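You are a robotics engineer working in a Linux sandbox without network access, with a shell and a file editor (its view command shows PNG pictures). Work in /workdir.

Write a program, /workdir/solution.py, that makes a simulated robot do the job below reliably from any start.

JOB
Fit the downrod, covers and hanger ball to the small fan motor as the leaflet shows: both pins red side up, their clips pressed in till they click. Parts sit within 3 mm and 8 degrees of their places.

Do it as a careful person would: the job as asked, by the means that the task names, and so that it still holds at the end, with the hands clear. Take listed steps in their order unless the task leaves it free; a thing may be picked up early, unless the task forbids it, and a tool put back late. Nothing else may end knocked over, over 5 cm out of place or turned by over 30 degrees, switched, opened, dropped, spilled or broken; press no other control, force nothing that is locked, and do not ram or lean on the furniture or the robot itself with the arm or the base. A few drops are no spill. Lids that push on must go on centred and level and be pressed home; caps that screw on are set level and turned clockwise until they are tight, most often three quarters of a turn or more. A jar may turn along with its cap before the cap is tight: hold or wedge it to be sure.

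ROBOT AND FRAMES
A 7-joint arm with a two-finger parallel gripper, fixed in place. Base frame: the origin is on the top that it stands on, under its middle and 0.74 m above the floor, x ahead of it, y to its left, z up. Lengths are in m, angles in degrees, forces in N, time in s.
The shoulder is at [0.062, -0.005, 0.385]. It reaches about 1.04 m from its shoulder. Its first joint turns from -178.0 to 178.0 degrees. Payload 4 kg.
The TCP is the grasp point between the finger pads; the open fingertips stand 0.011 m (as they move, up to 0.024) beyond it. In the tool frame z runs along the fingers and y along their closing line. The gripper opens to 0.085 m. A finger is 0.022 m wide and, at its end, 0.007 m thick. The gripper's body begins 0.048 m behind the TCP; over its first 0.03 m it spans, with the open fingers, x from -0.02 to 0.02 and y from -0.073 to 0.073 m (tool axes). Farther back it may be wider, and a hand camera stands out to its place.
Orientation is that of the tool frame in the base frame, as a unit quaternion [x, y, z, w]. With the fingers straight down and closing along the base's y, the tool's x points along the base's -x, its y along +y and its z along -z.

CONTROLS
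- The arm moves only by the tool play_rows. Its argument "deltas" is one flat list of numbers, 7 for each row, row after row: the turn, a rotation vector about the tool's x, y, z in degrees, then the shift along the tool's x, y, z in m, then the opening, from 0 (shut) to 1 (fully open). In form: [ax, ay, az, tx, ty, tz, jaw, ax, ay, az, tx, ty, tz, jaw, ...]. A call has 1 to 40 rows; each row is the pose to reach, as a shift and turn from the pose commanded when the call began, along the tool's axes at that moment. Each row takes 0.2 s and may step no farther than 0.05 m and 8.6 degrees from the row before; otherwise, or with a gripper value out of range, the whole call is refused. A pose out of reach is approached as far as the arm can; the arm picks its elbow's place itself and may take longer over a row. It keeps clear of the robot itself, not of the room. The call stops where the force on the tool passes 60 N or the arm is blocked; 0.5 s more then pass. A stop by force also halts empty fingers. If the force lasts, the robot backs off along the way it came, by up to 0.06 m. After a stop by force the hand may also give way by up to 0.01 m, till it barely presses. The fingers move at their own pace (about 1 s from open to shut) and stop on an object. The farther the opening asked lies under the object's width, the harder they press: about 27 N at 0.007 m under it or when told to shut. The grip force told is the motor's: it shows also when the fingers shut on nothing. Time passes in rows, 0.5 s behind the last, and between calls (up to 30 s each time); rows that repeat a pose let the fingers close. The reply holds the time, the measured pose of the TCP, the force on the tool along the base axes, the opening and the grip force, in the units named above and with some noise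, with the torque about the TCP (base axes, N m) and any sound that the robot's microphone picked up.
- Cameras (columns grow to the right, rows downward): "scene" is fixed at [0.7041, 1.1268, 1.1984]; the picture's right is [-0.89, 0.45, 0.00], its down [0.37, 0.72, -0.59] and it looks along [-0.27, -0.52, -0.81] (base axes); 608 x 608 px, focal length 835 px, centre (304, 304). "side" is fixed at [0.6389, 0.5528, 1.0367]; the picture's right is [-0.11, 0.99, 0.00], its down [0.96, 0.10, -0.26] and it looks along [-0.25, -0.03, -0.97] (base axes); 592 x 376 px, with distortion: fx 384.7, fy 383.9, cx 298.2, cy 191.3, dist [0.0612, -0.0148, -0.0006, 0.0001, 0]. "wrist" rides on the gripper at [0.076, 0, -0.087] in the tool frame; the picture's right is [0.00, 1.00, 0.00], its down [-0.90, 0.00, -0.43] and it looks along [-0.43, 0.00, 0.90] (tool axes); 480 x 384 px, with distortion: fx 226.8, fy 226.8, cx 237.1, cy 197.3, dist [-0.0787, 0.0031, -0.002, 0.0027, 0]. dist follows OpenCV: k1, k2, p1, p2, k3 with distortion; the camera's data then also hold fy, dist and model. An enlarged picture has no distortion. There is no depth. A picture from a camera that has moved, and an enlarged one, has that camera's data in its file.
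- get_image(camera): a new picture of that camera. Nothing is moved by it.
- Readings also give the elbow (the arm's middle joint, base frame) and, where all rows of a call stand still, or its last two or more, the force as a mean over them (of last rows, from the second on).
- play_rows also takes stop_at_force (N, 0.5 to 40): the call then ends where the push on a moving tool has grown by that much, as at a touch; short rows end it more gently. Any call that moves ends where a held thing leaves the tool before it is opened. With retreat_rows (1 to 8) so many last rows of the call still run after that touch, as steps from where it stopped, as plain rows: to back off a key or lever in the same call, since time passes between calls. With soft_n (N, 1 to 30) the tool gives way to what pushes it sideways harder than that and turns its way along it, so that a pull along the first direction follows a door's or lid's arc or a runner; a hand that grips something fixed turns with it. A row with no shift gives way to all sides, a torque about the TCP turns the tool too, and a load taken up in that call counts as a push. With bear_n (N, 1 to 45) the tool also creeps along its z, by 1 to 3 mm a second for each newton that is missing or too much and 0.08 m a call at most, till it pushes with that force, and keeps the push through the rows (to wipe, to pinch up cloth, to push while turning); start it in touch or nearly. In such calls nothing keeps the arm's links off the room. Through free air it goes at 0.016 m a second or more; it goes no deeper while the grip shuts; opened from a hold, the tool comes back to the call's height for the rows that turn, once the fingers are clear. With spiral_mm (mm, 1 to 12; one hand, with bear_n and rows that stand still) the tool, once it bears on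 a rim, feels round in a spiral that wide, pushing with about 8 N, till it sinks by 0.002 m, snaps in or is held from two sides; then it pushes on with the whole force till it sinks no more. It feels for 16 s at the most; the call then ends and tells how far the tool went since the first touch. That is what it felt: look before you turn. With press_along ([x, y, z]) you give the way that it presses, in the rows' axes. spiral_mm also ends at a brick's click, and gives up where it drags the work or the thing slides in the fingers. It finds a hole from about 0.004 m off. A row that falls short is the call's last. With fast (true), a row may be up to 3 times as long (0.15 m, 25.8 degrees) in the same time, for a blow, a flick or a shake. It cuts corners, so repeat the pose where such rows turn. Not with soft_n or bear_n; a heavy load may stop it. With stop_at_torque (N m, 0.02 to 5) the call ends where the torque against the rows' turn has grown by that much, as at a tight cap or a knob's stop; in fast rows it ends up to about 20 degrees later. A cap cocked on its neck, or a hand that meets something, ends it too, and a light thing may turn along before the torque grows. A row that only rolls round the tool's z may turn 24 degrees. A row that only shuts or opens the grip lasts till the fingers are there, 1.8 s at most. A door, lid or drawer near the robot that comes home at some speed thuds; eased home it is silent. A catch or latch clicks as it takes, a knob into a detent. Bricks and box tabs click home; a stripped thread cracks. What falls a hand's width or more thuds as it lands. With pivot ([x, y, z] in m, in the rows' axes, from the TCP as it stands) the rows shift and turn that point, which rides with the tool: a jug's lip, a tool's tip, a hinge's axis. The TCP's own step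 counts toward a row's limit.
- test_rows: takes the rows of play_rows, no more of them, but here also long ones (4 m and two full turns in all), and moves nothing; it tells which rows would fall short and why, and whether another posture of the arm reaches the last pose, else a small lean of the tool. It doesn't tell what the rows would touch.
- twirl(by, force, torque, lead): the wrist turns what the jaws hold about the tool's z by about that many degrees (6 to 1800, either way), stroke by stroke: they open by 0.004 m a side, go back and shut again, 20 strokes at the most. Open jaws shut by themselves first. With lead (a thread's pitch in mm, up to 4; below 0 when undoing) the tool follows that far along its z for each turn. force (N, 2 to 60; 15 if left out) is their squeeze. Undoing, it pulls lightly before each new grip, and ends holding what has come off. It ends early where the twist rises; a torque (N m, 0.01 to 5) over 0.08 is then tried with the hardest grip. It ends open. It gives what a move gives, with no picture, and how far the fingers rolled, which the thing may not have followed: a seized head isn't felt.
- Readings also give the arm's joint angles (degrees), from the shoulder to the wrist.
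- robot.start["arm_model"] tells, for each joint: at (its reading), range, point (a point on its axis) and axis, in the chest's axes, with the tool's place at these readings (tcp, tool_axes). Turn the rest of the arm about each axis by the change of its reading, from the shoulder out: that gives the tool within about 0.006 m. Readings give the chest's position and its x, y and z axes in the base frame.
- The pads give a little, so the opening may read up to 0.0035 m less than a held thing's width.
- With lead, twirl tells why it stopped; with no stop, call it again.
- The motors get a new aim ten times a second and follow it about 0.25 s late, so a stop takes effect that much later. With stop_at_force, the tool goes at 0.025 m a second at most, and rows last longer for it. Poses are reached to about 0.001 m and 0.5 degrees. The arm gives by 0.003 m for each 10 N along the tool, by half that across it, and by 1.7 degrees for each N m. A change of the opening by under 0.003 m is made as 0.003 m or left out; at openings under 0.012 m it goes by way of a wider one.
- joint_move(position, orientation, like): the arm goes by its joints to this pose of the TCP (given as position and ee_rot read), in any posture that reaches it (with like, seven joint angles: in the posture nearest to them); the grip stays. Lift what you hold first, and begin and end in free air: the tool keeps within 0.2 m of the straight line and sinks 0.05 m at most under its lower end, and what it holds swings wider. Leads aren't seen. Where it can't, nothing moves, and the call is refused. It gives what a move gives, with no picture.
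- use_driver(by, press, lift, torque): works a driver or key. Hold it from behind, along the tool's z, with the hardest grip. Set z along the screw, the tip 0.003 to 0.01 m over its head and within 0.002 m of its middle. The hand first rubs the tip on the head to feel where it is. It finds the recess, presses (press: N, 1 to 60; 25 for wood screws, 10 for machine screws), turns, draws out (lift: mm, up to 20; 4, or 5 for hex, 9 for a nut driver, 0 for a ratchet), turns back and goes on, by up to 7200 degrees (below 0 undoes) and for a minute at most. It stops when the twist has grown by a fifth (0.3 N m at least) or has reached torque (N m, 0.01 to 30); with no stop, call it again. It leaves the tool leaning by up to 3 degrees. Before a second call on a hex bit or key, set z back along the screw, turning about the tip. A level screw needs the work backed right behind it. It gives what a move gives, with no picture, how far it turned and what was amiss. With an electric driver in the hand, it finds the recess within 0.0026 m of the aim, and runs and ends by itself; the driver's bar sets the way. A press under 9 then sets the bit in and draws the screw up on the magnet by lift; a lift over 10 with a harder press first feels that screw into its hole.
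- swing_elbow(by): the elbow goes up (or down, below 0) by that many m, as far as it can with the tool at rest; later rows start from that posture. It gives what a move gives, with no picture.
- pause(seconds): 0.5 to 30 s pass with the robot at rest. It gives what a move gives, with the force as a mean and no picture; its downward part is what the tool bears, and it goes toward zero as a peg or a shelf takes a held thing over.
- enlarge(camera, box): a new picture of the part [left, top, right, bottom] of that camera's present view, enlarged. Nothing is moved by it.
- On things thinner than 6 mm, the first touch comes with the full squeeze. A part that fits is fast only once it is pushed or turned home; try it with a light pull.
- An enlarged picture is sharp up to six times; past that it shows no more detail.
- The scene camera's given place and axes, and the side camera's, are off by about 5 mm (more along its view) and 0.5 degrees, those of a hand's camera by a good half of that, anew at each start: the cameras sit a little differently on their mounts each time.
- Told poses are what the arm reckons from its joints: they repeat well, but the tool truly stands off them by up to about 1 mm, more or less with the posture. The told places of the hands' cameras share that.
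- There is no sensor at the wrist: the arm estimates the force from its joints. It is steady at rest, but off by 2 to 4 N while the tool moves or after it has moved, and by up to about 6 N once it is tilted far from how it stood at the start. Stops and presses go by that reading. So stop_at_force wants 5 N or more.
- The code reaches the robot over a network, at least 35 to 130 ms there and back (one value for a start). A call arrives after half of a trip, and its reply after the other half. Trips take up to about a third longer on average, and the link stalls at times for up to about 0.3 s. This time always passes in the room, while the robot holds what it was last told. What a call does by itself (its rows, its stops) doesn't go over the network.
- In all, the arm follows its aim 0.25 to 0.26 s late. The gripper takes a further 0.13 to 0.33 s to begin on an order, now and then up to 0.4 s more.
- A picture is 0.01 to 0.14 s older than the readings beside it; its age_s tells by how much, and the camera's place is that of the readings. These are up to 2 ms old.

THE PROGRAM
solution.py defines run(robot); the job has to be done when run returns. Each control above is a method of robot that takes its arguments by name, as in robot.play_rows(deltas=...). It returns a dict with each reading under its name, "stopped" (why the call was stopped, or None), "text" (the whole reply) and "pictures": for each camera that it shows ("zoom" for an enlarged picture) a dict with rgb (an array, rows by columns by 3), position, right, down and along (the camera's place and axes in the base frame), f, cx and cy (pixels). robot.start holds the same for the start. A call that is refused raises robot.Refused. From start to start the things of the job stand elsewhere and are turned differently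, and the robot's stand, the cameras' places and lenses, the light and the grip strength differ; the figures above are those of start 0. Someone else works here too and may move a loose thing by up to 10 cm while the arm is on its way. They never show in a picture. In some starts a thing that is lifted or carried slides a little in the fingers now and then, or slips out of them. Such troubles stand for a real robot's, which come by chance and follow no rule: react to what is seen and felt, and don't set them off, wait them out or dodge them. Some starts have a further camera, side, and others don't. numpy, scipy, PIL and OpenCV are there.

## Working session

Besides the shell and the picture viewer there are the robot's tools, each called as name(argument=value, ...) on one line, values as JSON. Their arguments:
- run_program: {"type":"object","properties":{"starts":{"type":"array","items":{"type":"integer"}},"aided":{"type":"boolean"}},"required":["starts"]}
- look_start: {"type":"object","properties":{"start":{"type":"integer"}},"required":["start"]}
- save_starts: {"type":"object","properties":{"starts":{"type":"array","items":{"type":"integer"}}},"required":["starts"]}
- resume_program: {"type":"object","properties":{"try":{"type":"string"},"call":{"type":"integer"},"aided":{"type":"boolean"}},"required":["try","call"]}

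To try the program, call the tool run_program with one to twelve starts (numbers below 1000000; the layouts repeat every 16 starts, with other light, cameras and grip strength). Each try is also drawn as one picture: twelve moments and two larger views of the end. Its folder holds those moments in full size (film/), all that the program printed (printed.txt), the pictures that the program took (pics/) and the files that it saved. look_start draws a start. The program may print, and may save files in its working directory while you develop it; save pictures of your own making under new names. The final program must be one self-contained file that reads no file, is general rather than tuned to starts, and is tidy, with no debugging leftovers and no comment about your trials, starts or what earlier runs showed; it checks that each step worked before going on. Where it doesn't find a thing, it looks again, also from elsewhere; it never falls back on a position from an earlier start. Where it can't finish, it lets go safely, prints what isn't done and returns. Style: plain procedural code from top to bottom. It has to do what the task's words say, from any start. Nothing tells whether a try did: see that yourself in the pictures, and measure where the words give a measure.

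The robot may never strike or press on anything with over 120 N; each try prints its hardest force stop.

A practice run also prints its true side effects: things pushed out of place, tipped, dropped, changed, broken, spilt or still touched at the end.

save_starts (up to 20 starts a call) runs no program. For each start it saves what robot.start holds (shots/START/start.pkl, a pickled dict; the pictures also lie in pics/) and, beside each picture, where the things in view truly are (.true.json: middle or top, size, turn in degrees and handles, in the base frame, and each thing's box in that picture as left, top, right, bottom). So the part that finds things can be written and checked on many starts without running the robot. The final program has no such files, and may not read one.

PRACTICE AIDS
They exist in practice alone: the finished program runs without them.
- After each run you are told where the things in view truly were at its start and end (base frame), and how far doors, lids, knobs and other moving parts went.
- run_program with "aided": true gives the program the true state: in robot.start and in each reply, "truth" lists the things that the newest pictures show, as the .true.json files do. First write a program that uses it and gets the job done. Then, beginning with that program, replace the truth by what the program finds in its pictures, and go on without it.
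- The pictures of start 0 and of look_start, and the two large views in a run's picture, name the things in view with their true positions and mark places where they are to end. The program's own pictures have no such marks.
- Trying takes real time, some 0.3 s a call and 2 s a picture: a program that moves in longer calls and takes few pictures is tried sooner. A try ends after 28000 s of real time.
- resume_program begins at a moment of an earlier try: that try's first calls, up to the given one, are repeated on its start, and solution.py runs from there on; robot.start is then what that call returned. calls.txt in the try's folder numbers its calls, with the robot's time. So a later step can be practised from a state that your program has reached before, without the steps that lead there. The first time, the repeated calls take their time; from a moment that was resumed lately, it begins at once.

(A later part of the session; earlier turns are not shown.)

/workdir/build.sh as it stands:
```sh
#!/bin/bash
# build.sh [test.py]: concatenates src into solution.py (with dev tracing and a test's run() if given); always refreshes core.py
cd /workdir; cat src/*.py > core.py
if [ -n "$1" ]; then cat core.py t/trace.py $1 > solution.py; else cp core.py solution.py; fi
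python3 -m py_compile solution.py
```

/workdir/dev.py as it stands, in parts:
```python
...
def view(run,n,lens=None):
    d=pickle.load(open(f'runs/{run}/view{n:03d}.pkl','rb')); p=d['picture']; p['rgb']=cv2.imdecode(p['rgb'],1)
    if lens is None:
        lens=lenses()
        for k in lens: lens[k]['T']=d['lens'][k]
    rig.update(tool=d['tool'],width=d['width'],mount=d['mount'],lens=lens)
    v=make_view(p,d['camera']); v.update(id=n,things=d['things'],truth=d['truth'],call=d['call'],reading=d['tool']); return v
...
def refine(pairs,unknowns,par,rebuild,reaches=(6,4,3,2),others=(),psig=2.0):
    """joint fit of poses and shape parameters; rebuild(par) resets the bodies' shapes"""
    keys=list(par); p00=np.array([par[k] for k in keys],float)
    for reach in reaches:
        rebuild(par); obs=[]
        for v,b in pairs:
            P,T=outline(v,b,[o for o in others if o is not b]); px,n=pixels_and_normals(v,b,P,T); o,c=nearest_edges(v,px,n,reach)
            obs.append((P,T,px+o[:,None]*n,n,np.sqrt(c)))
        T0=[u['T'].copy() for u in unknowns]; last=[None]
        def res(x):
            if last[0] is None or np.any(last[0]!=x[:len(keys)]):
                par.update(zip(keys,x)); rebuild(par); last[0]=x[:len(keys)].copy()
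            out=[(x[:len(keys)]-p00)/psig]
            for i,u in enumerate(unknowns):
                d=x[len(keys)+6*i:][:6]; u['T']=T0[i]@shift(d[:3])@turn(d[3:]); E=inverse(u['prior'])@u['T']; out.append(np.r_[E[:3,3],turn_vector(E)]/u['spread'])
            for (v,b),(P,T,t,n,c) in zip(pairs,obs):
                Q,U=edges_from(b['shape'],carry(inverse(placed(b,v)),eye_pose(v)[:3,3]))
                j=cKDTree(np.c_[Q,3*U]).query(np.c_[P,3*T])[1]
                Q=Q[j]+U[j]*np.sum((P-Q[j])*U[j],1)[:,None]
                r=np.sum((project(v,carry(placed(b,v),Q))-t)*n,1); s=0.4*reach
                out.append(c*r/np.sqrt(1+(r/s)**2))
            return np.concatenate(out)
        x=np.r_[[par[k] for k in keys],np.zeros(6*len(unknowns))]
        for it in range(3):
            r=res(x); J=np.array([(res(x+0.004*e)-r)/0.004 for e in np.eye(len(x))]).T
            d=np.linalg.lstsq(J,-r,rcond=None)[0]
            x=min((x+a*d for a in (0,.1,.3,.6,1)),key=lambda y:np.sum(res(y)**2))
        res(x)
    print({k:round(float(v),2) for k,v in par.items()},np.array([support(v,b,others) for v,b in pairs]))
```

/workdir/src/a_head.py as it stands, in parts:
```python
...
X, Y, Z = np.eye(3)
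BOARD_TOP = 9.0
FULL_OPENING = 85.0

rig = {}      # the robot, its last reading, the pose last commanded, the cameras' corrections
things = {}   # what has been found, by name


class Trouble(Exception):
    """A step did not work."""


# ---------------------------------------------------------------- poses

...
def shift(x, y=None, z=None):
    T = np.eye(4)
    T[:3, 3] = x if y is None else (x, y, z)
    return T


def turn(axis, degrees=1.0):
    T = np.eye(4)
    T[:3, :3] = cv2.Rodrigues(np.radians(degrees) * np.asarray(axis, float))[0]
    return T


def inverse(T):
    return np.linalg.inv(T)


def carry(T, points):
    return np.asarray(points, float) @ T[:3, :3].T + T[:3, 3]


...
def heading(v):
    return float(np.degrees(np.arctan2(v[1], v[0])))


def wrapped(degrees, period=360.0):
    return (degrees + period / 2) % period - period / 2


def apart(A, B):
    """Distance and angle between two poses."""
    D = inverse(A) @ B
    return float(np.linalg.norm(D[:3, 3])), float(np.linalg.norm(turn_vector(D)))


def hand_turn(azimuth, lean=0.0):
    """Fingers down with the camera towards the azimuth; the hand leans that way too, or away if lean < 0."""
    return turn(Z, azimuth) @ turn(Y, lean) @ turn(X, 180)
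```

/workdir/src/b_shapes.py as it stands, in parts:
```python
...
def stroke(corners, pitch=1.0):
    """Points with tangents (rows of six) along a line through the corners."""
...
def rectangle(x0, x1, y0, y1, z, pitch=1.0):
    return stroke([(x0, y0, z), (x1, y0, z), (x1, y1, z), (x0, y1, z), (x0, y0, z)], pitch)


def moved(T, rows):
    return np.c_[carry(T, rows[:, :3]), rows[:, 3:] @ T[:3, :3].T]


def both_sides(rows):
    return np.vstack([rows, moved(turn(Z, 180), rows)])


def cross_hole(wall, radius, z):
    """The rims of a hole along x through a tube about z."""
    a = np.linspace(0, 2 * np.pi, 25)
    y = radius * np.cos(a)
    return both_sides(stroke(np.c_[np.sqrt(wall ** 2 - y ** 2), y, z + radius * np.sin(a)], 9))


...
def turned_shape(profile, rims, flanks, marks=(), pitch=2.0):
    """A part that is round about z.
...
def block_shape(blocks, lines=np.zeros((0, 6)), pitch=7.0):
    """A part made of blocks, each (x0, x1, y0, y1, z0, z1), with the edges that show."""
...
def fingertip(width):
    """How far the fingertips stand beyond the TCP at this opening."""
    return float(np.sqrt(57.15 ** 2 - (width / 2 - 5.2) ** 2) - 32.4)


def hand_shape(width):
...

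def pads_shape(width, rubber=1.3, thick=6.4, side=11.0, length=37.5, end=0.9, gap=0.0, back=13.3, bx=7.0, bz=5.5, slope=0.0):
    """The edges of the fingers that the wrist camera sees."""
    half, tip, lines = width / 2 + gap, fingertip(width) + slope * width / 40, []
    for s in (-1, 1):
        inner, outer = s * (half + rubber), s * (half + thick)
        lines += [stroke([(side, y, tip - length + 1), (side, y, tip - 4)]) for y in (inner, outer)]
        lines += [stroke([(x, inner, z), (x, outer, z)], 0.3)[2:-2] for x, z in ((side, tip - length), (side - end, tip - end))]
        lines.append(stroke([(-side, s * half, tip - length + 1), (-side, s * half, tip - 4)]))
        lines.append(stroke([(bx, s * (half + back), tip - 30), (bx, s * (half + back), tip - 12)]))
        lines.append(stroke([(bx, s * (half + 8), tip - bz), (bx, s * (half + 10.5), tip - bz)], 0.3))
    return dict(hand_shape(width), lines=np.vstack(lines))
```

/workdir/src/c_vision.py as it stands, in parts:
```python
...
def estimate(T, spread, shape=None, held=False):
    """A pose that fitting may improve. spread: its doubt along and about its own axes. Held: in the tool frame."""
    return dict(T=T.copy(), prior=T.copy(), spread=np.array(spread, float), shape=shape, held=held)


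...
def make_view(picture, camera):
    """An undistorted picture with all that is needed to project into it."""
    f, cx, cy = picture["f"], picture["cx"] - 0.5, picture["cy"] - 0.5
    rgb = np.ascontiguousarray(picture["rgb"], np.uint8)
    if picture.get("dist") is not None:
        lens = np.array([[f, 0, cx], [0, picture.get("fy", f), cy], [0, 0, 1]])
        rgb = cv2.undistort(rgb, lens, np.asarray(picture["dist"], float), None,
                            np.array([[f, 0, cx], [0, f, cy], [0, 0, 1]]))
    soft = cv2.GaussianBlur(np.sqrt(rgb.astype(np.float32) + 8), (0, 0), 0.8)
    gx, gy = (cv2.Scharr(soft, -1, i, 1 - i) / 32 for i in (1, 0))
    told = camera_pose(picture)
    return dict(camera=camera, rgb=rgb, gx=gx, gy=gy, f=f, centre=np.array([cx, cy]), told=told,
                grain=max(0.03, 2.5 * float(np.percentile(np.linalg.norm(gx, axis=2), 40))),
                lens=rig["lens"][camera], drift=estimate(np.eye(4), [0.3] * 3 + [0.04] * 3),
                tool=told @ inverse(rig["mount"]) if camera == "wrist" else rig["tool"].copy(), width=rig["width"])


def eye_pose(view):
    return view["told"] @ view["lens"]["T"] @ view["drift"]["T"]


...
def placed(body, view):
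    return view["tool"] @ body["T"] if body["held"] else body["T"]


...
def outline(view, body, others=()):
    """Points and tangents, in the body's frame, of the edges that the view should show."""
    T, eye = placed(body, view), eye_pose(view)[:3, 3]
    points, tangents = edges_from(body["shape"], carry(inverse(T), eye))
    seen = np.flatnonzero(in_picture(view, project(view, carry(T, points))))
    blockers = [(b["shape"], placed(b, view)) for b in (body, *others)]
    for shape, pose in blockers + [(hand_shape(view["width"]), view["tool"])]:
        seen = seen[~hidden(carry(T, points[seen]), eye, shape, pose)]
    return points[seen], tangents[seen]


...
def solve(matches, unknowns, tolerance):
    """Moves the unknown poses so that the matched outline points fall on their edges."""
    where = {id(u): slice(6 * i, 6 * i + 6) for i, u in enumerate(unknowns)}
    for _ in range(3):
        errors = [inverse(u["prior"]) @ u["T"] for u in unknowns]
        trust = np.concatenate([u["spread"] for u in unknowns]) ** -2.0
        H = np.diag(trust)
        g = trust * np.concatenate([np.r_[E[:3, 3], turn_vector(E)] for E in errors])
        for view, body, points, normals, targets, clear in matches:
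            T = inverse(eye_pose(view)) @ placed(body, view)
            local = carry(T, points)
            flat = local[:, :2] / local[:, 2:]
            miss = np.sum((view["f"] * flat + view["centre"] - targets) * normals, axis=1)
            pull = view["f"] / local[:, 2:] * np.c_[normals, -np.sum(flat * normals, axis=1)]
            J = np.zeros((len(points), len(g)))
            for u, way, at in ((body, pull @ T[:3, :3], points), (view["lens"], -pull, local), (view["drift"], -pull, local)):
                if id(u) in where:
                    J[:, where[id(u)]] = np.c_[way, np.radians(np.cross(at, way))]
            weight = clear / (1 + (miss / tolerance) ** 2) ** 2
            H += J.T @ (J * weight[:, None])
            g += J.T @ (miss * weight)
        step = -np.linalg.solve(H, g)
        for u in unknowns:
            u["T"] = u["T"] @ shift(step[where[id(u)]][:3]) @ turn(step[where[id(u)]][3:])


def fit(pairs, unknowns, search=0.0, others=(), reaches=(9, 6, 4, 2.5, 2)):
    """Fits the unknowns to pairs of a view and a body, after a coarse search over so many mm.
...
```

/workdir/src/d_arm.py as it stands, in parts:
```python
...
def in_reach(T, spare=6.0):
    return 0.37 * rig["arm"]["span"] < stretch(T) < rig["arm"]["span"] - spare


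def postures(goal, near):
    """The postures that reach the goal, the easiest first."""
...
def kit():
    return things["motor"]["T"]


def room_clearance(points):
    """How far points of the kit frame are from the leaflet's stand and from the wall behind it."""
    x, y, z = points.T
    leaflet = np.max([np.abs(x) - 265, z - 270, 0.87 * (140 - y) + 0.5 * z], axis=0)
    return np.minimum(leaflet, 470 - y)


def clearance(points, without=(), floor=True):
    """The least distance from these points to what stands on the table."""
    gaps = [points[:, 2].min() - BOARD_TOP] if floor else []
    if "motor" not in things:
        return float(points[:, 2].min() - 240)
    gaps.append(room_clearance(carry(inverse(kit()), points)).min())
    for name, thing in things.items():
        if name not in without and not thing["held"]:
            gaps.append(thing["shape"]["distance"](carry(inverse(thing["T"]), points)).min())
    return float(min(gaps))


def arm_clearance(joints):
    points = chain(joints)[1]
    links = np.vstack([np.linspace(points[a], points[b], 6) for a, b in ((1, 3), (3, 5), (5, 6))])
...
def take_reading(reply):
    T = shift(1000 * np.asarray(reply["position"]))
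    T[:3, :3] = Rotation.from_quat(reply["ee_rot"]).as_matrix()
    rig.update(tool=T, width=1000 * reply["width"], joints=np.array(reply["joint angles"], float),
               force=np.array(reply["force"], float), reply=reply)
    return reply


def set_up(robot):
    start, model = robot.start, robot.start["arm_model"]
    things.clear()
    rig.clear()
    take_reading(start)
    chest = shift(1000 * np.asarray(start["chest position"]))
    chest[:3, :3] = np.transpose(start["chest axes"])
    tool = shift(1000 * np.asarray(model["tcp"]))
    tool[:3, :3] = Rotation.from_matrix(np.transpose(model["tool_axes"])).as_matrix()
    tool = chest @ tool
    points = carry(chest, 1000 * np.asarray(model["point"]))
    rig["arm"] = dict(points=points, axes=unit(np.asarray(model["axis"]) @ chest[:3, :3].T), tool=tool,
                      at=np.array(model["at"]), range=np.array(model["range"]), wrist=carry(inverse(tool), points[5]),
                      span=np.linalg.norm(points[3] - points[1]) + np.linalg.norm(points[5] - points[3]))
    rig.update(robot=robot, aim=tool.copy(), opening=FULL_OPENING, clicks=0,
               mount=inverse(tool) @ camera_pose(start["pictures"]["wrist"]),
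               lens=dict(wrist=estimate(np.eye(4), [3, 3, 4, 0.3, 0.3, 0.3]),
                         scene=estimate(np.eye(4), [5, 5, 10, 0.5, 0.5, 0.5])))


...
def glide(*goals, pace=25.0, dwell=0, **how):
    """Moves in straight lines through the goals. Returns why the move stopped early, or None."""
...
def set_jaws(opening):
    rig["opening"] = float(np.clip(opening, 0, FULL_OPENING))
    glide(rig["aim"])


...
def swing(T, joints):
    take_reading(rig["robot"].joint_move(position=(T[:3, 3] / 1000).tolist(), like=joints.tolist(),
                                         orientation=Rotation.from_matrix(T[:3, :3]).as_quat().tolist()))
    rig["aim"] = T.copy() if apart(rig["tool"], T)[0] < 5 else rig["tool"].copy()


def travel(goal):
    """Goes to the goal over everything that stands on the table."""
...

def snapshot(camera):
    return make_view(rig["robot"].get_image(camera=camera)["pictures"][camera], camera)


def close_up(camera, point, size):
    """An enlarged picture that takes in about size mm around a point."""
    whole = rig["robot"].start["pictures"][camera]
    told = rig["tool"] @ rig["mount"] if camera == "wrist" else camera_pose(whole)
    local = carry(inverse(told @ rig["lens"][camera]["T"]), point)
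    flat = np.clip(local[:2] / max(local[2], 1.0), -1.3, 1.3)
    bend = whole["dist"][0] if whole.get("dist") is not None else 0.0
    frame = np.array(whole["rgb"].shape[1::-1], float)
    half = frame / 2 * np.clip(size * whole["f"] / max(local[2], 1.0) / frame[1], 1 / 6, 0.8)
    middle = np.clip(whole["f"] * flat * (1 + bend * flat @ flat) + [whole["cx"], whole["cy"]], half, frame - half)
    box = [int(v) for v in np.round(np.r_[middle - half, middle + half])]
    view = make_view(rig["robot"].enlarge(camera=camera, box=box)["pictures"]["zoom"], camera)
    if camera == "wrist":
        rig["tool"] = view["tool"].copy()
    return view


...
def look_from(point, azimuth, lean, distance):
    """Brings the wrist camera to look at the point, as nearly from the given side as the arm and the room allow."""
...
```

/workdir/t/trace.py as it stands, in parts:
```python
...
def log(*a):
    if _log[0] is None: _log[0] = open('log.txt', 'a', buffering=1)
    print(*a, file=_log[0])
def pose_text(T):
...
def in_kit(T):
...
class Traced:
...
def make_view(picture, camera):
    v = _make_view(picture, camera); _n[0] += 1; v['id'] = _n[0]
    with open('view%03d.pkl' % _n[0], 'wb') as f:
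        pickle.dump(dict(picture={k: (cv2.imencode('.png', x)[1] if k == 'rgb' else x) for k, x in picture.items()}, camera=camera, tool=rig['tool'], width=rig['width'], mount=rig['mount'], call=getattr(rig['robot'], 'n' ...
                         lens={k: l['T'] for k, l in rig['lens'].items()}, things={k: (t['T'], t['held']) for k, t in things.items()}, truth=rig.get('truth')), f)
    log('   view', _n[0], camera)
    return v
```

View /workdir/v/b.png

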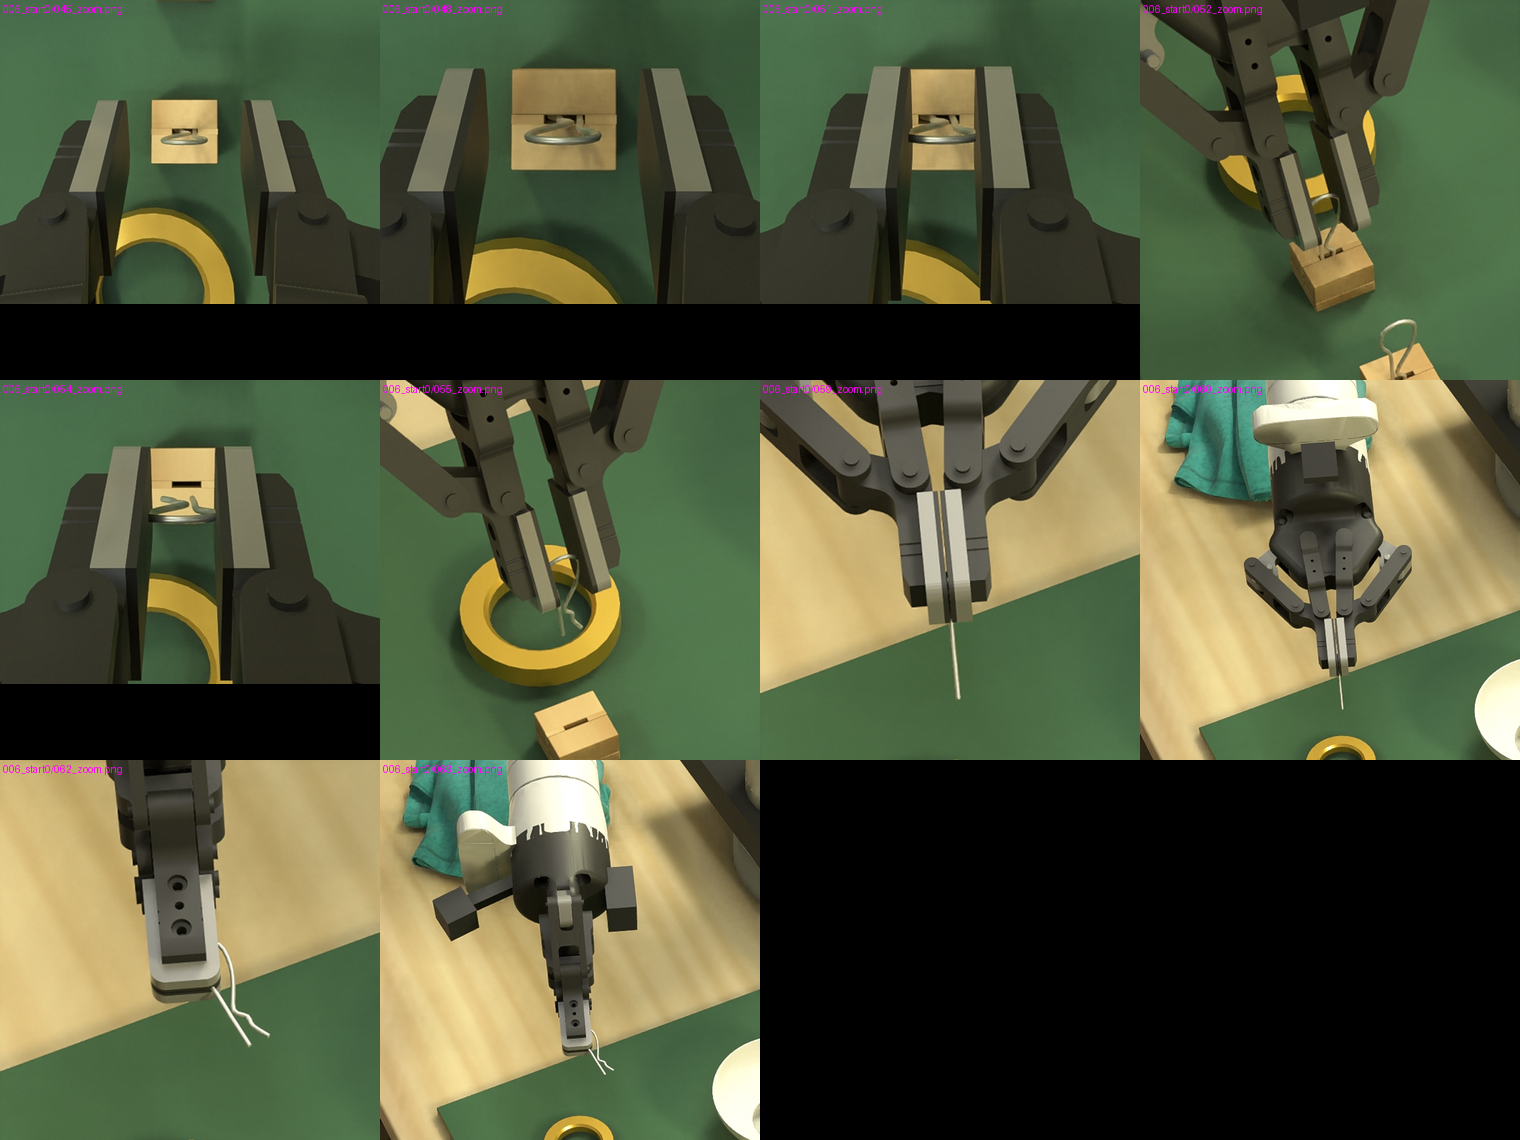

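```bash
cd /workdir; rm -f v/a.png v/b.png; sed -i 's/^        rebuild(par); obs=\[\]/        rebuild(par); obs=[]; pairs=[(v,b) for v,b in pairs if len(outline(v,b,[o for o in others if o is not b])[0])>3]/' dev.py; python3 -m t.fit3 2>&1 | tail -13; ls v/b.png
```

```text
   [ 0.04 -0.62  0.19] [-0.   -0.04 -0.19]
ring
{'r': 29.0, 'h': 9.99, 'rm': 20.49, 'ri': 18.71, 'c': 1.93} [0.88 0.95 0.94 0.9 ]
   [ 0.23 -0.84 -0.29] [ 0.   -0.09 -0.11]
   [0. 0. 0.] [0. 0. 0.]
pin
{'r': 3.03, 'tip': 43.28, 'cone': 39.44, 'rt': 1.31, 'hx': 36.55, 'hr': 1.62, 'length': 10.96, 'w': 6.03, 'h': 7.04, 'inset': 0.78, 'rnd': 0.27} [0.86 0.77 0.85 0.83 0.92 0.82 0.87 0.75]
   [ 0.47  0.22 -0.46] [-0.18 -0.42 -1.01]
   [0.25 0.06 0.43] [-0.24  0.01  2.13]
downrod
{'r': 10.68, 'ri': 8.4, 'hz': 135.93, 'hr': 3.33, 'w': 0.83, 'l1': 128.0, 'top': 152.04, 'rt': 10.41} [0.71 0.97 0.8  0.8  0.97 0.98 0.75 0.82]
   [ 1.02  0.48 -1.15] [ 1.15 -0.09 -0.13]
   [ 0.75  0.35 -0.13] [ 0.05 -0.03  0.23]
v/b.png
```

View /workdir/v/b.png

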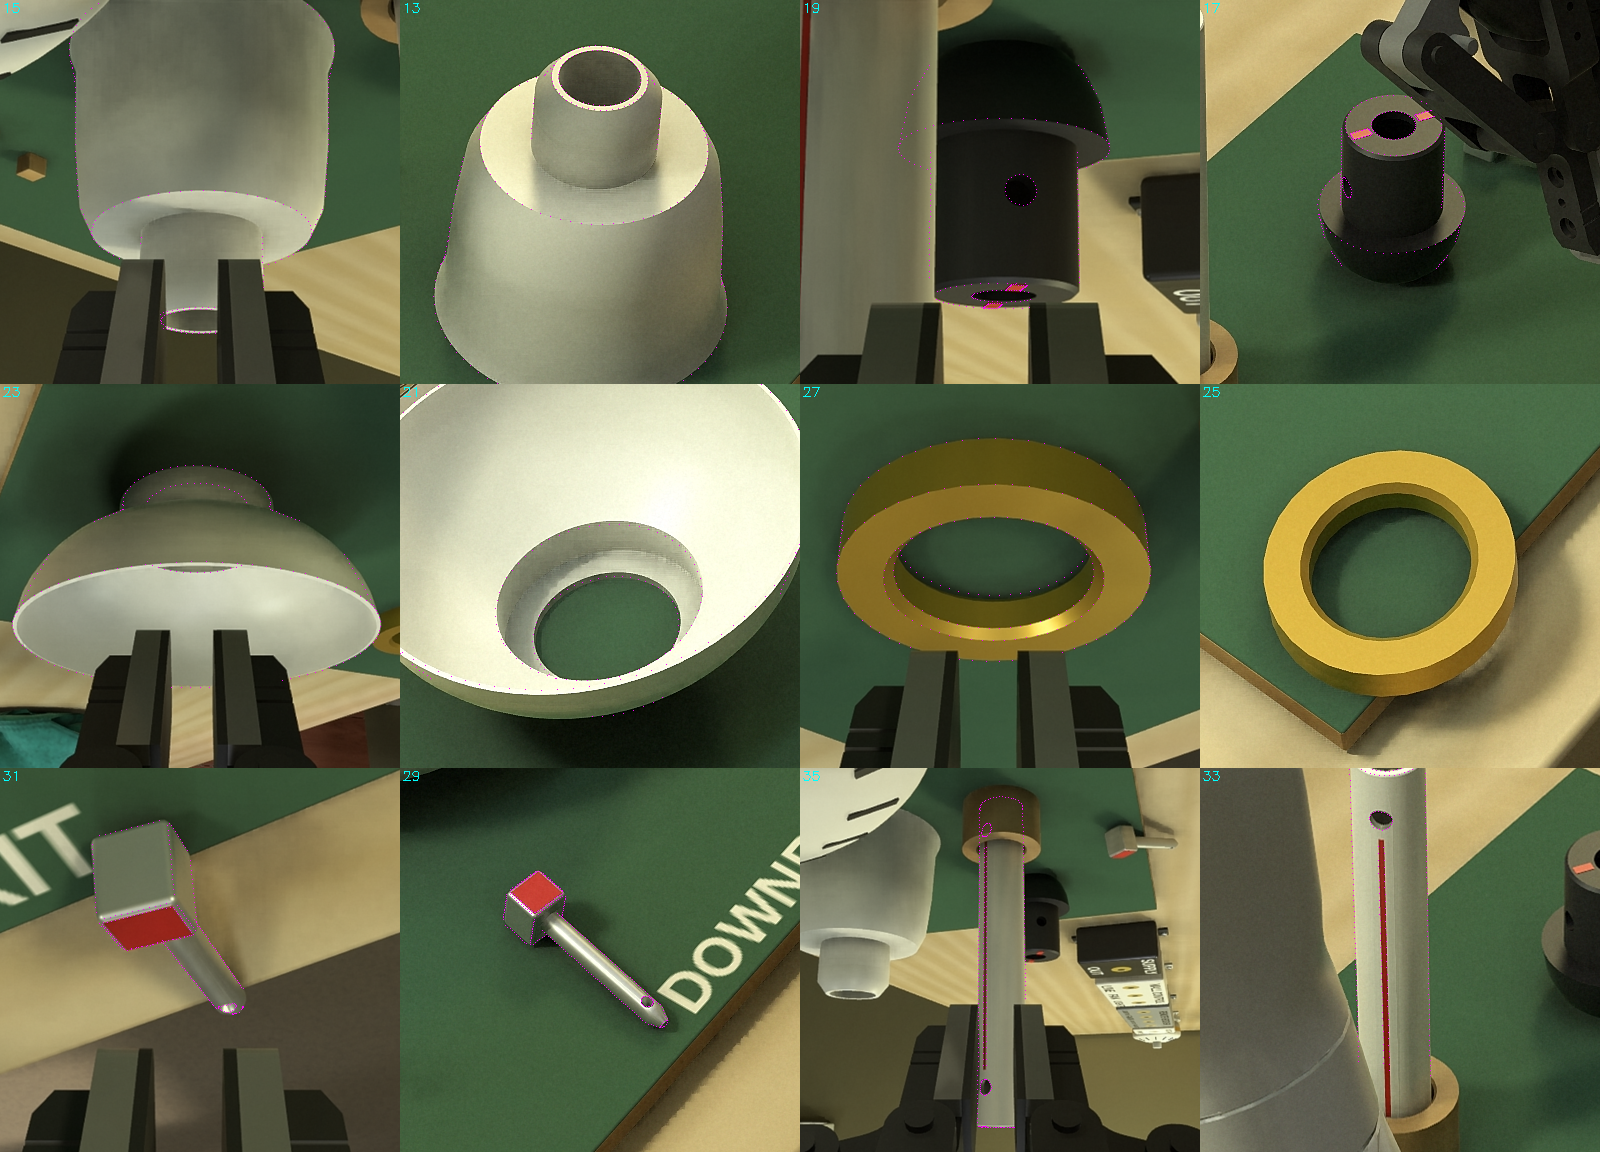

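```bash
cd /workdir
python3 - <<'E'
s=open('src/b_shapes.py').read()
a=s.index('def pads_shape')
s=s[:a]+'''def fingers_shape(width):
    """The edges of the fingers that the wrist camera sees."""
    half, tip, lines = width / 2 + 0.1, fingertip(width), []
    for s in (-1, 1):
        inner, outer = s * (half + 1.6), s * (half + 6.65)
        lines += [stroke([(x, y, tip - 36.5), (x, y, tip - 4)]) for x, y in ((11, inner), (11, outer), (-11, s * half))]
        lines += [stroke([(x, inner, z), (x, outer, z)], 0.3)[2:-2] for x, z in ((11, tip - 37.45), (10.1, tip - 0.9))]
        lines.append(stroke([(6.8, s * (half + 13.7), tip - 30), (6.8, s * (half + 13.7), tip - 12)]))
        lines.append(stroke([(6.8, s * (half + 8), tip - 5.65), (6.8, s * (half + 10.5), tip - 5.65)], 0.3))
    return dict(hand_shape(width), lines=np.vstack(lines))


'''
s=s.replace("(width / 2 - 5.2) ** 2) - 32.4)","(width / 2 - 5.7) ** 2) - 32.4)")
open('src/b_shapes.py','w').write(s)

s=open('src/c_vision.py').read()
s=s.replace('''def eye_pose(view):
    return view["told"] @ view["lens"]["T"] @ view["drift"]["T"]
''','''def true_tool(view):
    """Where the tool stood; the drift is what the arm's own reckoning is off by."""
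    return view["tool"] @ view["drift"]["T"]


def eye_pose(view):
    return (true_tool(view) @ rig["mount"] if view["camera"] == "wrist" else view["told"]) @ view["lens"]["T"]
''')
s=s.replace('''view["tool"] @ body["T"] if body["held"]''','''true_tool(view) @ body["T"] if body["held"]''')
s=s.replace('''[(hand_shape(view["width"]), view["tool"])]''','''[(hand_shape(view["width"]), true_tool(view))]''')
s=s.replace('''drift=estimate(np.eye(4), [0.3] * 3 + [0.04] * 3)''','''drift=estimate(rig["drift"], [0.5] * 3 + [0.06] * 3)''')
s=s.replace('''            for u, way, at in ((body, pull @ T[:3, :3], points), (view["lens"], -pull, local), (view["drift"], -pull, local)):
''','''            to_tool = inverse(true_tool(view)) @ eye_pose(view)
            drifts = int(body["held"]) - int(view["camera"] == "wrist")
            for u, way, at in ((body, pull @ T[:3, :3], points), (view["lens"], -pull, local),
                               (view["drift"], drifts * pull @ to_tool[:3, :3].T, carry(to_tool, local))):
''')
open('src/c_vision.py','w').write(s)

s=open('src/d_arm.py').read()
s=s.replace("opening=FULL_OPENING, clicks=0,","opening=FULL_OPENING, clicks=0, drift=np.eye(4), still=True,")
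s=s.replace("force=np.array(reply[\"force\"], float), reply=reply)","force=np.array(reply[\"force\"], float), still=False)")
s=s.replace('''    gaps = [points[:, 2].min() - BOARD_TOP] if floor else []
    if "motor" not in things:
        return float(points[:, 2].min() - 240)
    gaps.append(room_clearance(carry(inverse(kit()), points)).min())
    for name, thing in things.items():
        if name not in without and not thing["held"]:
            gaps.append(thing["shape"]["distance"](carry(inverse(thing["T"]), points)).min())
    return float(min(gaps))
''','''    if "motor" not in things:
        return float(points[:, 2].min() - 240)
    least = min(points[:, 2].min(), room_clearance(carry(inverse(kit()), points)).min())
    for name, thing in things.items():
        if name not in without and not thing["held"]:
            middle, radius = thing["shape"]["bound"]
            near = points[np.linalg.norm(points - carry(thing["T"], middle), axis=1) < radius + max(least, 0)]
            if len(near):
                least = min(least, thing["shape"]["distance"](carry(inverse(thing["T"]), near)).min())
    return float(least)
''').replace("def clearance(points, without=(), floor=True):","def clearance(points, without=()):")
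s=s.replace('''    rig["aim"] = T.copy() if apart(rig["tool"], T)[0] < 5 else rig["tool"].copy()
''','''    rig.update(aim=T.copy() if apart(rig["tool"], T)[0] < 5 else rig["tool"].copy(), drift=np.eye(4))
''')
s=s.replace('''def snapshot(camera):
    return''','''def come_to_rest():
    if not rig["still"]:
        take_reading(rig["robot"].pause(seconds=0.6))
        rig["still"] = True


def snapshot(camera):
    come_to_rest()
    return''')
s=s.replace('''    whole = rig["robot"].start["pictures"][camera]
''','''    come_to_rest()
    whole = rig["robot"].start["pictures"][camera]
''')
open('src/d_arm.py','w').write(s)
s=open('dev.py').read()
s=s.replace("mount=d['mount'],lens=lens)","mount=d['mount'],lens=lens,drift=d.get('drift',np.eye(4)))")
open('dev.py','w').write(s)
s=open('t/trace.py').read()
s=s.replace("mount=rig['mount'],","mount=rig['mount'], drift=rig['drift'],")
open('t/trace.py','w').write(s)
E
cat > src/b_shapes2.py <<'E'
def motor_shape():
    return turned_shape(
        [(0, 9), (90, 9), (105, 30), (105, 52), (98, 66), (80, 76), (50, 81), (28, 82), (28, 84), (16, 84),
         (16, 123), (13.7, 123), (11.2, 120), (11.2, 91), (0, 91)], rims=(8, 10, 11, 12), flanks=(9,), pitch=1.2,
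        marks=[both_sides(rectangle(16.5, 26.5, -1.5, 1.5, 84.2, 0.5)), cross_hole(16, 3.35, LOWER_HOLE)])


def board_shape():
    """The board with the rod's holder, the clips' blocks and the two pin rests, in the kit frame."""
    blocks = [(-360, 360, -190, 130, 0, BOARD_TOP), (156, 194, 46, 84, 9, 33)]
    blocks += [(x - 12, x + 12, y - 12, y + 12, 9, 24) for x, y in CLIP_BLOCKS]
    for y in (-32, -110):
        blocks += [(162, 178, y - 10, y + 10, 9, 27), (196, 206, y - 5, y + 5, 9, 18)]
    return block_shape(blocks, pitch=50)


def rod_shape():
    line = [stroke([(10.75, y, 24), (10.75, y, 128)], 2.5) for y in (-0.8, 0.8)]
    return turned_shape([(8.4, 0), (10.65, 0), (10.65, 151.6), (10.4, 152), (8.4, 152)], rims=(1, 3, 4), flanks=(1,),
                        marks=[both_sides(np.vstack(line)), cross_hole(10.65, 3.35, 16), cross_hole(10.65, 3.35, 136)])


def cover_shape():
    return turned_shape([(41, 0), (43.2, 0), (41.2, 8), (40.2, 18), (39.2, 35), (37.2, 52), (32.7, 62), (18, 62), (18, 79.5),
                         (13.55, 88), (11.6, 88), (11.6, 62), (14, 58), (30, 58), (35, 35)],
                        rims=(1, 6, 9, 10), flanks=(1, 2, 3, 4, 5, 7, 8))


def ring_shape():
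    return turned_shape([(20.5, 0), (29, 0), (29, 10), (20.5, 10), (18.7, 8), (18.7, 2)],
                        rims=(0, 1, 2, 3, 4, 5), flanks=(1,), pitch=1.0)


def canopy_shape():
    return turned_shape([(19, 0), (27.05, 0), (27.05, 13), (39.5, 20), (51, 30), (56.4, 41), (60.15, 52), (58.7, 52), (53, 41),
                         (47, 31.5), (37, 22.5), (26, 15), (24, 3), (19, 2)], rims=(1, 6, 13), flanks=(1, 2, 3, 4, 5))


def ball_shape():
    return turned_shape([(11.2, 0), (16.7, 0), (21, 8), (23.1, 18.8), (16, 18.8), (16, 50.2), (15, 51.2), (6.9, 51.2),
                         (6.9, 48), (11.2, 48)], rims=(3, 6, 7), flanks=(1, 2, 4), pitch=1.2,
                        marks=[both_sides(rectangle(8.1, 14.3, -1.6, 1.6, 51.4, 0.5)), cross_hole(16, 3.3, BALL_HOLE)])


def pin_shape():
    """Origin where the shank leaves the head; the shank runs along -x and the red face looks along z."""
    shank = turned_shape([(0, -PIN_LENGTH), (1.3, -PIN_LENGTH), (3, -39.4), (3, 0), (0, 0)], rims=(1,), flanks=(1, 2), pitch=0.8)
    axis, a = turn(Y, 90), np.linspace(0, 2 * np.pi, 25)
    hole = stroke(np.c_[1.62 * np.cos(a) - PIN_HOLE, 1.62 * np.sin(a), np.sqrt(9 - (1.62 * np.sin(a)) ** 2)], 9)
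    head = block_shape([(0, 11, -6, 6, -7, 7)], pitch=6)
    corners = np.array([(x, y, z) for x in (0.27, 10.7) for y in (-5.75, 5.75) for z in (-6.75, 6.75)])
    edges = [stroke([corners[i], corners[i + k]], 0.8)[1:-1] for k in (1, 2, 4) for i in range(8) if not i & k]
    lines = [moved(axis, shank["lines"][::3]), hole, moved(turn(X, 180), hole), *edges,
             rectangle(0.78, 10.2, -5.25, 5.25, 7.1, 0.6)]
    return dict(lines=np.vstack(lines), flanks=shank["flanks"], axis=axis, bound=(np.array([-16.0, 0, 0]), 29.0),
                solid=lambda points: head["solid"](points) | shank["solid"](points @ axis[:3, :3]),
                distance=lambda points: np.minimum(head["distance"](points), shank["distance"](points @ axis[:3, :3])),
                skin=np.vstack([head["skin"], carry(axis, shank["skin"][::3])]))


def clip_shape(course=None):
    """Origin at the tip of the straight leg; the loop stands along z and bulges along y."""
    course = course or [(0, 0), (0, 24.3), (-0.6, 26.8), (-2.6, 30.8), (-2.9, 33.8), (-2.4, 37.3), (-0.2, 40), (3.6, 41.2), (7.4, 40),
              (9.6, 37.3), (9.9, 33.8), (9.1, 28.8), (7.1, 24.3), (4.6, 19.3), (2.2, 14.3), (2.6, 12.3), (4.4, 9.8), (4.2, 7), (3.4, 5.5), (5.5, 1)]
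    wire = stroke([(0, y, z) for y, z in course], 0.7)
    ends = [stroke([(-0.4, y, z), (0.4, y, z)], 0.2) for y, z in (course[0], course[-1])]
    shape = block_shape([(-0.7, 0.7, -3.6, 10.6, 0, 42)], np.vstack(ends), pitch=5)
    return dict(shape, wire=wire, skin=wire[::4, :3], solid=lambda points: np.zeros(points.shape[:-1], bool))


SHAPES = dict(motor=motor_shape(), board=board_shape(), rod=rod_shape(), cover=cover_shape(), ring=ring_shape(),
              canopy=canopy_shape(), ball=ball_shape(), pin=pin_shape(), clip=clip_shape())


E
python3 - <<'E'
s=open('/workdir/src/a_head.py').read()
s=s.replace('''BOARD_TOP = 9.0
FULL_OPENING = 85.0
''','''FULL_OPENING = 85.0
BOARD_TOP = 9.0
ROD_HOLDER = (175, 65)
CLIP_BLOCKS = ((-145, -112), (-205, -112))
LOWER_HOLE = 107.0     # height of the coupling's cross hole
BALL_HOLE = 32.0       # height of the ball's cross hole over its foot
SLEEVE = 16.0          # outer radius of the coupling and of the ball's neck
PIN_LENGTH = 43.2      # from the head to the tip
PIN_HOLE = 36.55       # from the head to the hole for the clip
WIRE = 1.4
''')
open('/workdir/src/a_head.py','w').write(s)
E
cat > src/f_grip.py <<'E'
# ---------------------------------------------------------------- grips

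def kind(name):
    return name.split()[0]


def grip(rotation, point, across, depth, width, opening, cost=0.0):
    """A way to hold a part: the point, in the part's frame, lies so far across the pads and so deep between them."""
    T = shift(point) @ rotation @ shift(-across, 0, depth - fingertip(width))
    return dict(T=T, width=width, opening=opening, cost=cost)


def grips(name):
    """The ways to hold a part for fitting it."""
    around = range(0, 360, 15)
    if name == "rod":
        return [grip(hand_turn(a, lean), (0, 0, 136), 0, 12, 21.3, 40, abs(lean) + abs(wrapped(a, 180)) / 3)
                for a in around for lean in (0, -12, -24)]
    if name == "ball":
        return [grip(hand_turn(a, lean), (0, 0, 41), 0, 11, 32, 50, abs(lean)) for a in around for lean in (0, -12, -24, -36)]
    if name == "cover":
        return [grip(hand_turn(a, lean), (0, 0, 74.5), -4, 8, 36, 56, abs(lean + 42)) for a in around for lean in (-42, -50)]
    if name == "ring":
        return [grip(hand_turn(a, lean), (0, 0, 1.5), -10.5, 0.5, 58, 76, abs(lean + 44)) for a in around for lean in (-44, -52)]
    if name == "canopy":
        return [grip(turn(Z, a) @ turn(Y, 20) @ hand_turn(side, lean), carry(turn(Z, a), (57, 0, 45)), 0, 7, 2, 18, abs(lean))
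                for a in around for side in (90, 270) for lean in (0, -15)]
    if kind(name) == "clip":
        return [grip(hand_turn(90, 45), (0, CLIP_Y, 33), -11, 0, WIRE, 13)]
    return [grip(hand_turn(a, lean if a == 0 else -lean), (0.5, 0, rise), -11 if a == 0 else 11, 0, 12, 24, 3 * rise + abs(lean - 20) / 4)
            for a in (0, 180) for lean in (0, 12, 25, 35, 50) for rise in np.arange(-5, 4) + 19 * np.sin(np.radians(lean))
            if rise < 3.5 + 0.13 * lean]


CLIP_Y = 2.0


def hand_room(T, width, without):
    return clearance(carry(T, hand_shape(width)["skin"]), without)


def can_take(name, way, pose):
    """Whether the open hand can come down on the part at this pose."""
    T = pose @ way["T"]
    return (in_reach(T) and in_reach(shift(0, 0, 45) @ T)
            and min(hand_room(T, w, [name]) for w in (way["width"], way["opening"])) > 0.6
            and hand_room(T, way["opening"], [name, "board"]) > 3
            and all(hand_room(shift(0, 0, h) @ T, way["opening"], [name]) > 4 for h in (15, 30, 45)))


def awkwardness(T):
    found = postures(T, rig["joints"])
    return min((abs(q[2]) + 0.15 * abs(q[4]) + 0.15 * abs(q[6]) + 2 * max(0, 25 - q[3]) for q in found), default=np.inf)


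def best_of(options, cost, tries=14):
    """Of the first few options the one with the least cost, or None if all costs are infinite."""
    rated = []
    for option in options:
        if np.isfinite(c := cost(option)):
            rated.append((c, len(rated), option))
            if len(rated) == tries:
                break
    return min(rated)[2] if rated else None


# ---------------------------------------------------------------- measuring at the hand

def neighbours(point, within=150):
    return [t for n, t in things.items() if t["held"] or n == "board"
            or np.linalg.norm(t["T"][:3, 3] - point) < within + t["shape"]["bound"][1]]


def middle_of(name):
    thing = things[name]
    return carry(tool_now() @ thing["T"] if thing["held"] else thing["T"], thing["shape"]["bound"][0])


def tool_now():
    return rig["tool"] @ rig["drift"]


def doubt(body, spread):
    body.update(prior=body["T"].copy(), spread=np.array(spread, float))
    return body


def observe(point, size, names, free, search=3.0):
    """Refits the free things, and the arm's drift, to a wrist and a scene picture of the named things."""
    wrist = close_up("wrist", point, size)
    scene = close_up("scene", point, size)
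    scene.update(drift=wrist["drift"])
    others = neighbours(point)
    unknowns = [doubt(things[n], spread) for n, spread in free.items()]
    unknowns += [wrist["drift"], doubt(rig["lens"]["scene"], [0.6, 0.6, 2, 0.02, 0.02, 0.1])]
    pairs = [(view, things[n]) for view in (wrist, scene) for n in names]
    found = fit(pairs, unknowns, search, others)
    rig["drift"] = wrist["drift"]["T"]
    log("observe", names, np.round(found, 2), "drift", pose_text(rig["drift"]))
    for n in free:
        log("    ", n, "change", pose_text(inverse(things[n]["prior"]) @ things[n]["T"]), "now", pose_text(in_kit(tool_now() @ things[n]["T"] if things[n]["held"] else things[n]["T"])))
    return dict(zip(names, found))


def tool_for(name, pose):
    """What to command so that the held part comes to this pose."""
    return pose @ inverse(things[name]["T"]) @ inverse(rig["drift"])


def pose_of(name):
    return tool_now() @ things[name]["T"] if things[name]["held"] else things[name]["T"]


def pick(name, way):
    thing = things[name]
    size = 2.3 * thing["shape"]["bound"][1] if name != "rod" else 110
    set_jaws(way["opening"])
    travel(shift(0, 0, 45) @ thing["T"] @ way["T"])
    observe(middle_of(name), size, [name], {name: [1, 1, 0.5, 1, 1, 1]})
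    T = thing["T"] @ way["T"] @ inverse(rig["drift"])
    glide(shift(0, 0, 15) @ T)
    glide(T, pace=3, stop_at_force=8)
    set_jaws(0)
    thing.update(T=inverse(tool_now()) @ thing["T"], held=True, way=way)
    thing["T"] = shift(0, -carry(thing["T"], way["T"][:3, 3])[1], 0) @ thing["T"]
    observe(middle_of(name), size, [name], {name: [1, 0.5, 1, 1, 1, 1]})
    glide(shift(0, 0, 45) @ rig["aim"], pace=10)
    observe(middle_of(name), size, [name], {name: [1, 0.5, 1, 1, 1, 1]})


def let_go(name, opening=None, back=40):
    thing = things[name]
    thing.update(T=pose_of(name), held=False)
    set_jaws(opening or thing["way"]["opening"])
    glide(rig["aim"] @ shift(0, 0, -back), pace=12)


E
cat > t/mech.py <<'E'
def load_truth(robot):
    tr = robot.start['truth']; tr = tr['things'] if isinstance(tr, dict) else tr
    rod = [t for t in tr if 'short' in t['name']][0]
    K = shift(rod['centre'][0] * 1000, rod['centre'][1] * 1000, 0) @ turn(Z, rod['yaw'] - 25) @ shift(-175, -65, 0)
    things['motor'] = estimate(K, [1, 1, .4, .05, .05, .3], SHAPES['motor'])
    things['board'] = estimate(K, [1] * 6, SHAPES['board'])
    k = 0
    for t in tr:
        n = t['name'].split()[-1].replace('downrod', 'rod')
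        T = shift(np.array(t['centre']) * 1000) @ turn(Z, t['yaw'])
        if n == 'pin':
            k += 1; things['pin %d' % k] = estimate(T @ turn(Y, -t['tilt']) @ shift(16, 0, 0), [1] * 6, SHAPES['pin'])
        elif n in ('rod', 'cover', 'ring', 'canopy', 'ball'):
            things[n] = estimate(T @ shift(0, 0, -SHAPES[n]['bound'][0][2]), [1] * 6, SHAPES[n])
    for i, (x, y) in enumerate(CLIP_BLOCKS):
        things['clip %d' % (i + 1)] = estimate(K @ shift(x, y - 3.5, 13.2) @ turn(X, 1.0), [1] * 6, SHAPES['clip'])

def calibrate():
    motor = things['motor']; c = carry(kit(), [0, 0, 105]); out = heading(c - rig['arm']['points'][0])
    pairs = []
    for az in (-80, 0, 80):
        T = shift(c + [0, 0, 80]) @ hand_turn(out + az, 0)
        travel(T) if az == -80 else glide(T)
        pairs.append((close_up('wrist', c, 70), motor))
    unknowns = [motor, rig['lens']['wrist']] + [v['drift'] for v, _ in pairs]
    log(fit(pairs, unknowns, 8))
    for w in (50, 14):
        set_jaws(w); v = close_up('wrist', carry(rig['tool'], [6, 0, 0]), max(45, w + 25))
        pairs.append((v, estimate(np.eye(4), [1] * 6, fingers_shape(v['width']), True)))
    log(fit(pairs, unknowns, 2), pose_text(rig['lens']['wrist']['T']), pose_text(inverse(motor['prior']) @ motor['T']))
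    glide(shift(0, 0, 80) @ rig['aim'])
    v = close_up('scene', c, 100)
    log(fit([(v, motor)], [rig['lens']['scene']], 20), pose_text(rig['lens']['scene']['T']))
    things['board']['T'] = motor['T'].copy()

def choose(name, goals):
    ways = sorted(grips(name), key=lambda w: w['cost'])
    ways = [w for w in ways if can_take(name, w, things[name]['T'])]
    way = best_of(ways, lambda w: w['cost'] + awkwardness(things[name]['T'] @ w['T']) + sum(awkwardness(g @ w['T']) if hand_room(g @ w['T'], w['width'], [name]) > 0.5 else np.inf for g in goals), 24)
    log('way', name, len(ways), pose_text(way['T']), way['cost'])
    return way

def ap(name, pose, **k):
    return glide(tool_for(name, pose), **k)

def do_rod():
    seat = kit() @ shift(0, 0, 91)
    pick('rod', choose('rod', [seat]))
    travel(tool_for('rod', shift(0, 0, 45) @ seat))
    for h in (36, 35):
        observe(carry(kit(), [0, 0, 135]), 110, ['rod', 'motor'], {'rod': [1, .5, 1, .5, 1, 1]})
        ap('rod', shift(0, 0, h) @ seat, pace=5)
    ap('rod', shift(0, 0, -2) @ seat, pace=1.5, stop_at_force=7)
    observe(carry(kit(), [0, 0, 135]), 110, ['rod', 'motor'], {'rod': [1, .5, 1, .5, 1, 1]})
    let_go('rod')
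    observe(carry(kit(), [0, 0, 180]), 170, ['rod', 'motor'], {'rod': [.3, .3, .5, 1, 1, 1]})

def do_pin(name, host, z):
    seat = lambda: things[host]['T'] @ shift(SLEEVE, 0, z)
    p = middle_of(name); look_from(p, heading(things[name]['T'][:3, 1]) if things[name]['T'][:3, 1] @ p > 0 else heading(-things[name]['T'][:3, 1]), 20, 190)
    observe(p, 70, [name], {name: [2, 2, 2, 3, 3, 3]})
    pick(name, choose(name, [seat(), seat() @ shift(48, 0, 0)]))
    travel(tool_for(name, shift(0, 0, 0) @ seat() @ shift(49, 0, 0)))
    for x in (46, 45):
        observe(carry(seat(), [10, 0, 0]), 90, [name, host], {name: [1, .3, 1, .5, 2, .5], **({host: [1, 1, .5, 1, 1, 2]} if host == 'ball' else {})})
        ap(name, seat() @ shift(x, 0, 0), pace=5)
    ap(name, seat() @ shift(-2, 0, 0), pace=1.5, stop_at_force=8)
    observe(carry(seat(), [0, 0, 0]), 90, [name, host], {name: [1, .3, 1, .5, 2, .5], **({host: [1, 1, .5, 1, 1, 2]} if host == 'ball' else {})})
    let_go(name, 20)
    observe(carry(seat(), [0, 0, 0]), 90, [name, host], {name: [1, .3, .3, 3, .5, .5]})

def do_clip(name, pin, host):
    hole = lambda: things[pin]['T'] @ shift(-PIN_HOLE, 0, 0)
    look_from(hole()[:3, 3], heading(-kit()[:3, 0]), 10, 190)
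    observe(hole()[:3, 3], 60, [pin, host], {pin: [1, .3, .3, 3, .5, .5]})
    p = middle_of(name); look_from(p, heading(-kit()[:3, 0]), 35, 170)
    observe(p, 60, [name], {name: [1, 2, 2, 3, 2, 2]})
    pick(name, grips(name)[0])
    travel(tool_for(name, hole() @ shift(-25, 10, 30)))
    observe(middle_of(name), 60, [name, host], {name: [1, .3, 1, .5, 2, .5]})
    ap(name, hole() @ shift(0, 0, 8), pace=5)
    for z in (5, 4.5):
        observe(hole()[:3, 3] + [0, 0, 12], 55, [name, pin, host], {name: [1, .3, 1, .5, 2, .5], pin: [.5, .2, .2, 1, .3, .3]})
        ap(name, hole() @ shift(0, 0, z), pace=2)
    observe(hole()[:3, 3] + [0, 0, 12], 55, [name, pin, host], {name: [1, .3, 1, .5, 2, .5], pin: [.5, .2, .2, 1, .3, .3]})
    for z in (0, -3, -6, -9, -12, -15):
        ap(name, hole() @ shift(0, 0, z), pace=.7, stop_at_force=25)
        observe(hole()[:3, 3] + [0, 0, 12], 55, [name, pin, host], {name: [1, .3, 1, .5, 2, .5], pin: [.5, .2, .2, 1, .3, .3]})
        if rig['clicks']: break
    rig['clicks'] = 0
    ap(name, pose_of(name))
    let_go(name, 4.5)
    observe(hole()[:3, 3] + [0, 0, 12], 55, [name, pin, host], {name: [1, 1, 1, 3, 3, 3]})

def do_sleeve(name, z):
    ways = sorted(grips(name), key=lambda w: w['cost'])
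    ways = [w for w in ways if can_take(name, w, things[name]['T'])]
    seat = kit() @ shift(0, 0, z)
    way = choose(name, [seat] if name == 'ball' else [])
    pick(name, way)
    if name != 'ball':
        a = best_of(range(0, 360, 15), lambda a: awkwardness(tool_for(name, seat @ turn(Z, a))) + awkwardness(tool_for(name, shift(0, 0, 255 - z) @ seat @ turn(Z, a))), 24)
        seat = seat @ turn(Z, a)
    top = lambda: carry(things['rod']['T'], [0, 0, 152])
    over = lambda h: shift(top() + [0, 0, h] - seat[:3, 3]) @ seat
    travel(tool_for(name, over(14)))
    for h in (6, 3 if name != 'cover' else -45):
        observe(top() + [0, 0, 15], 130, [name, 'rod'], {name: [1, 1, 1, 1, 1, 1], 'rod': [.2, .2, .2, 1, 1, .5]})
        ap(name, over(h), pace=5)
    observe(middle_of(name), 130, [name, 'rod'], {name: [1, 1, 1, 1, 1, 1], 'rod': [.2, .2, .2, 1, 1, .5]})
    if not ap(name, over(-85 if name == 'cover' else -20), pace=1.5, stop_at_force=7):
        if not ap(name, shift(0, 0, 28) @ seat, pace=4, stop_at_force=7):
            ap(name, shift(0, 0, -5) @ seat, pace=1.5, stop_at_force=7)
    observe(middle_of(name), 130, [name, 'rod'], {name: [1, 1, 1, 1, 1, 1], 'rod': [.2, .2, .2, 1, 1, .5]})
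    let_go(name)
    observe(middle_of(name), 130, [name, 'rod'], {name: [1, 1, 1, 1, 1, 1], 'rod': [.2, .2, .2, 1, 1, .5]})

def run(robot):
    set_up(Traced(robot)); load_truth(robot)
    try:
        calibrate()
        do_rod()
        do_pin('pin 1', 'motor', LOWER_HOLE)
        do_clip('clip 1', 'pin 1', 'motor')
        for n, z in (('cover', 80), ('ring', 142), ('canopy', 152), ('ball', 195)): do_sleeve(n, z)
        do_pin('pin 2', 'ball', BALL_HOLE)
        do_clip('clip 2', 'pin 2', 'ball')
    except Exception:
        log(traceback.format_exc()); print(traceback.format_exc()[-400:])
    print(time.time() - _t0)
E
./build.sh t/mech.py
```

```text
(no output)
```

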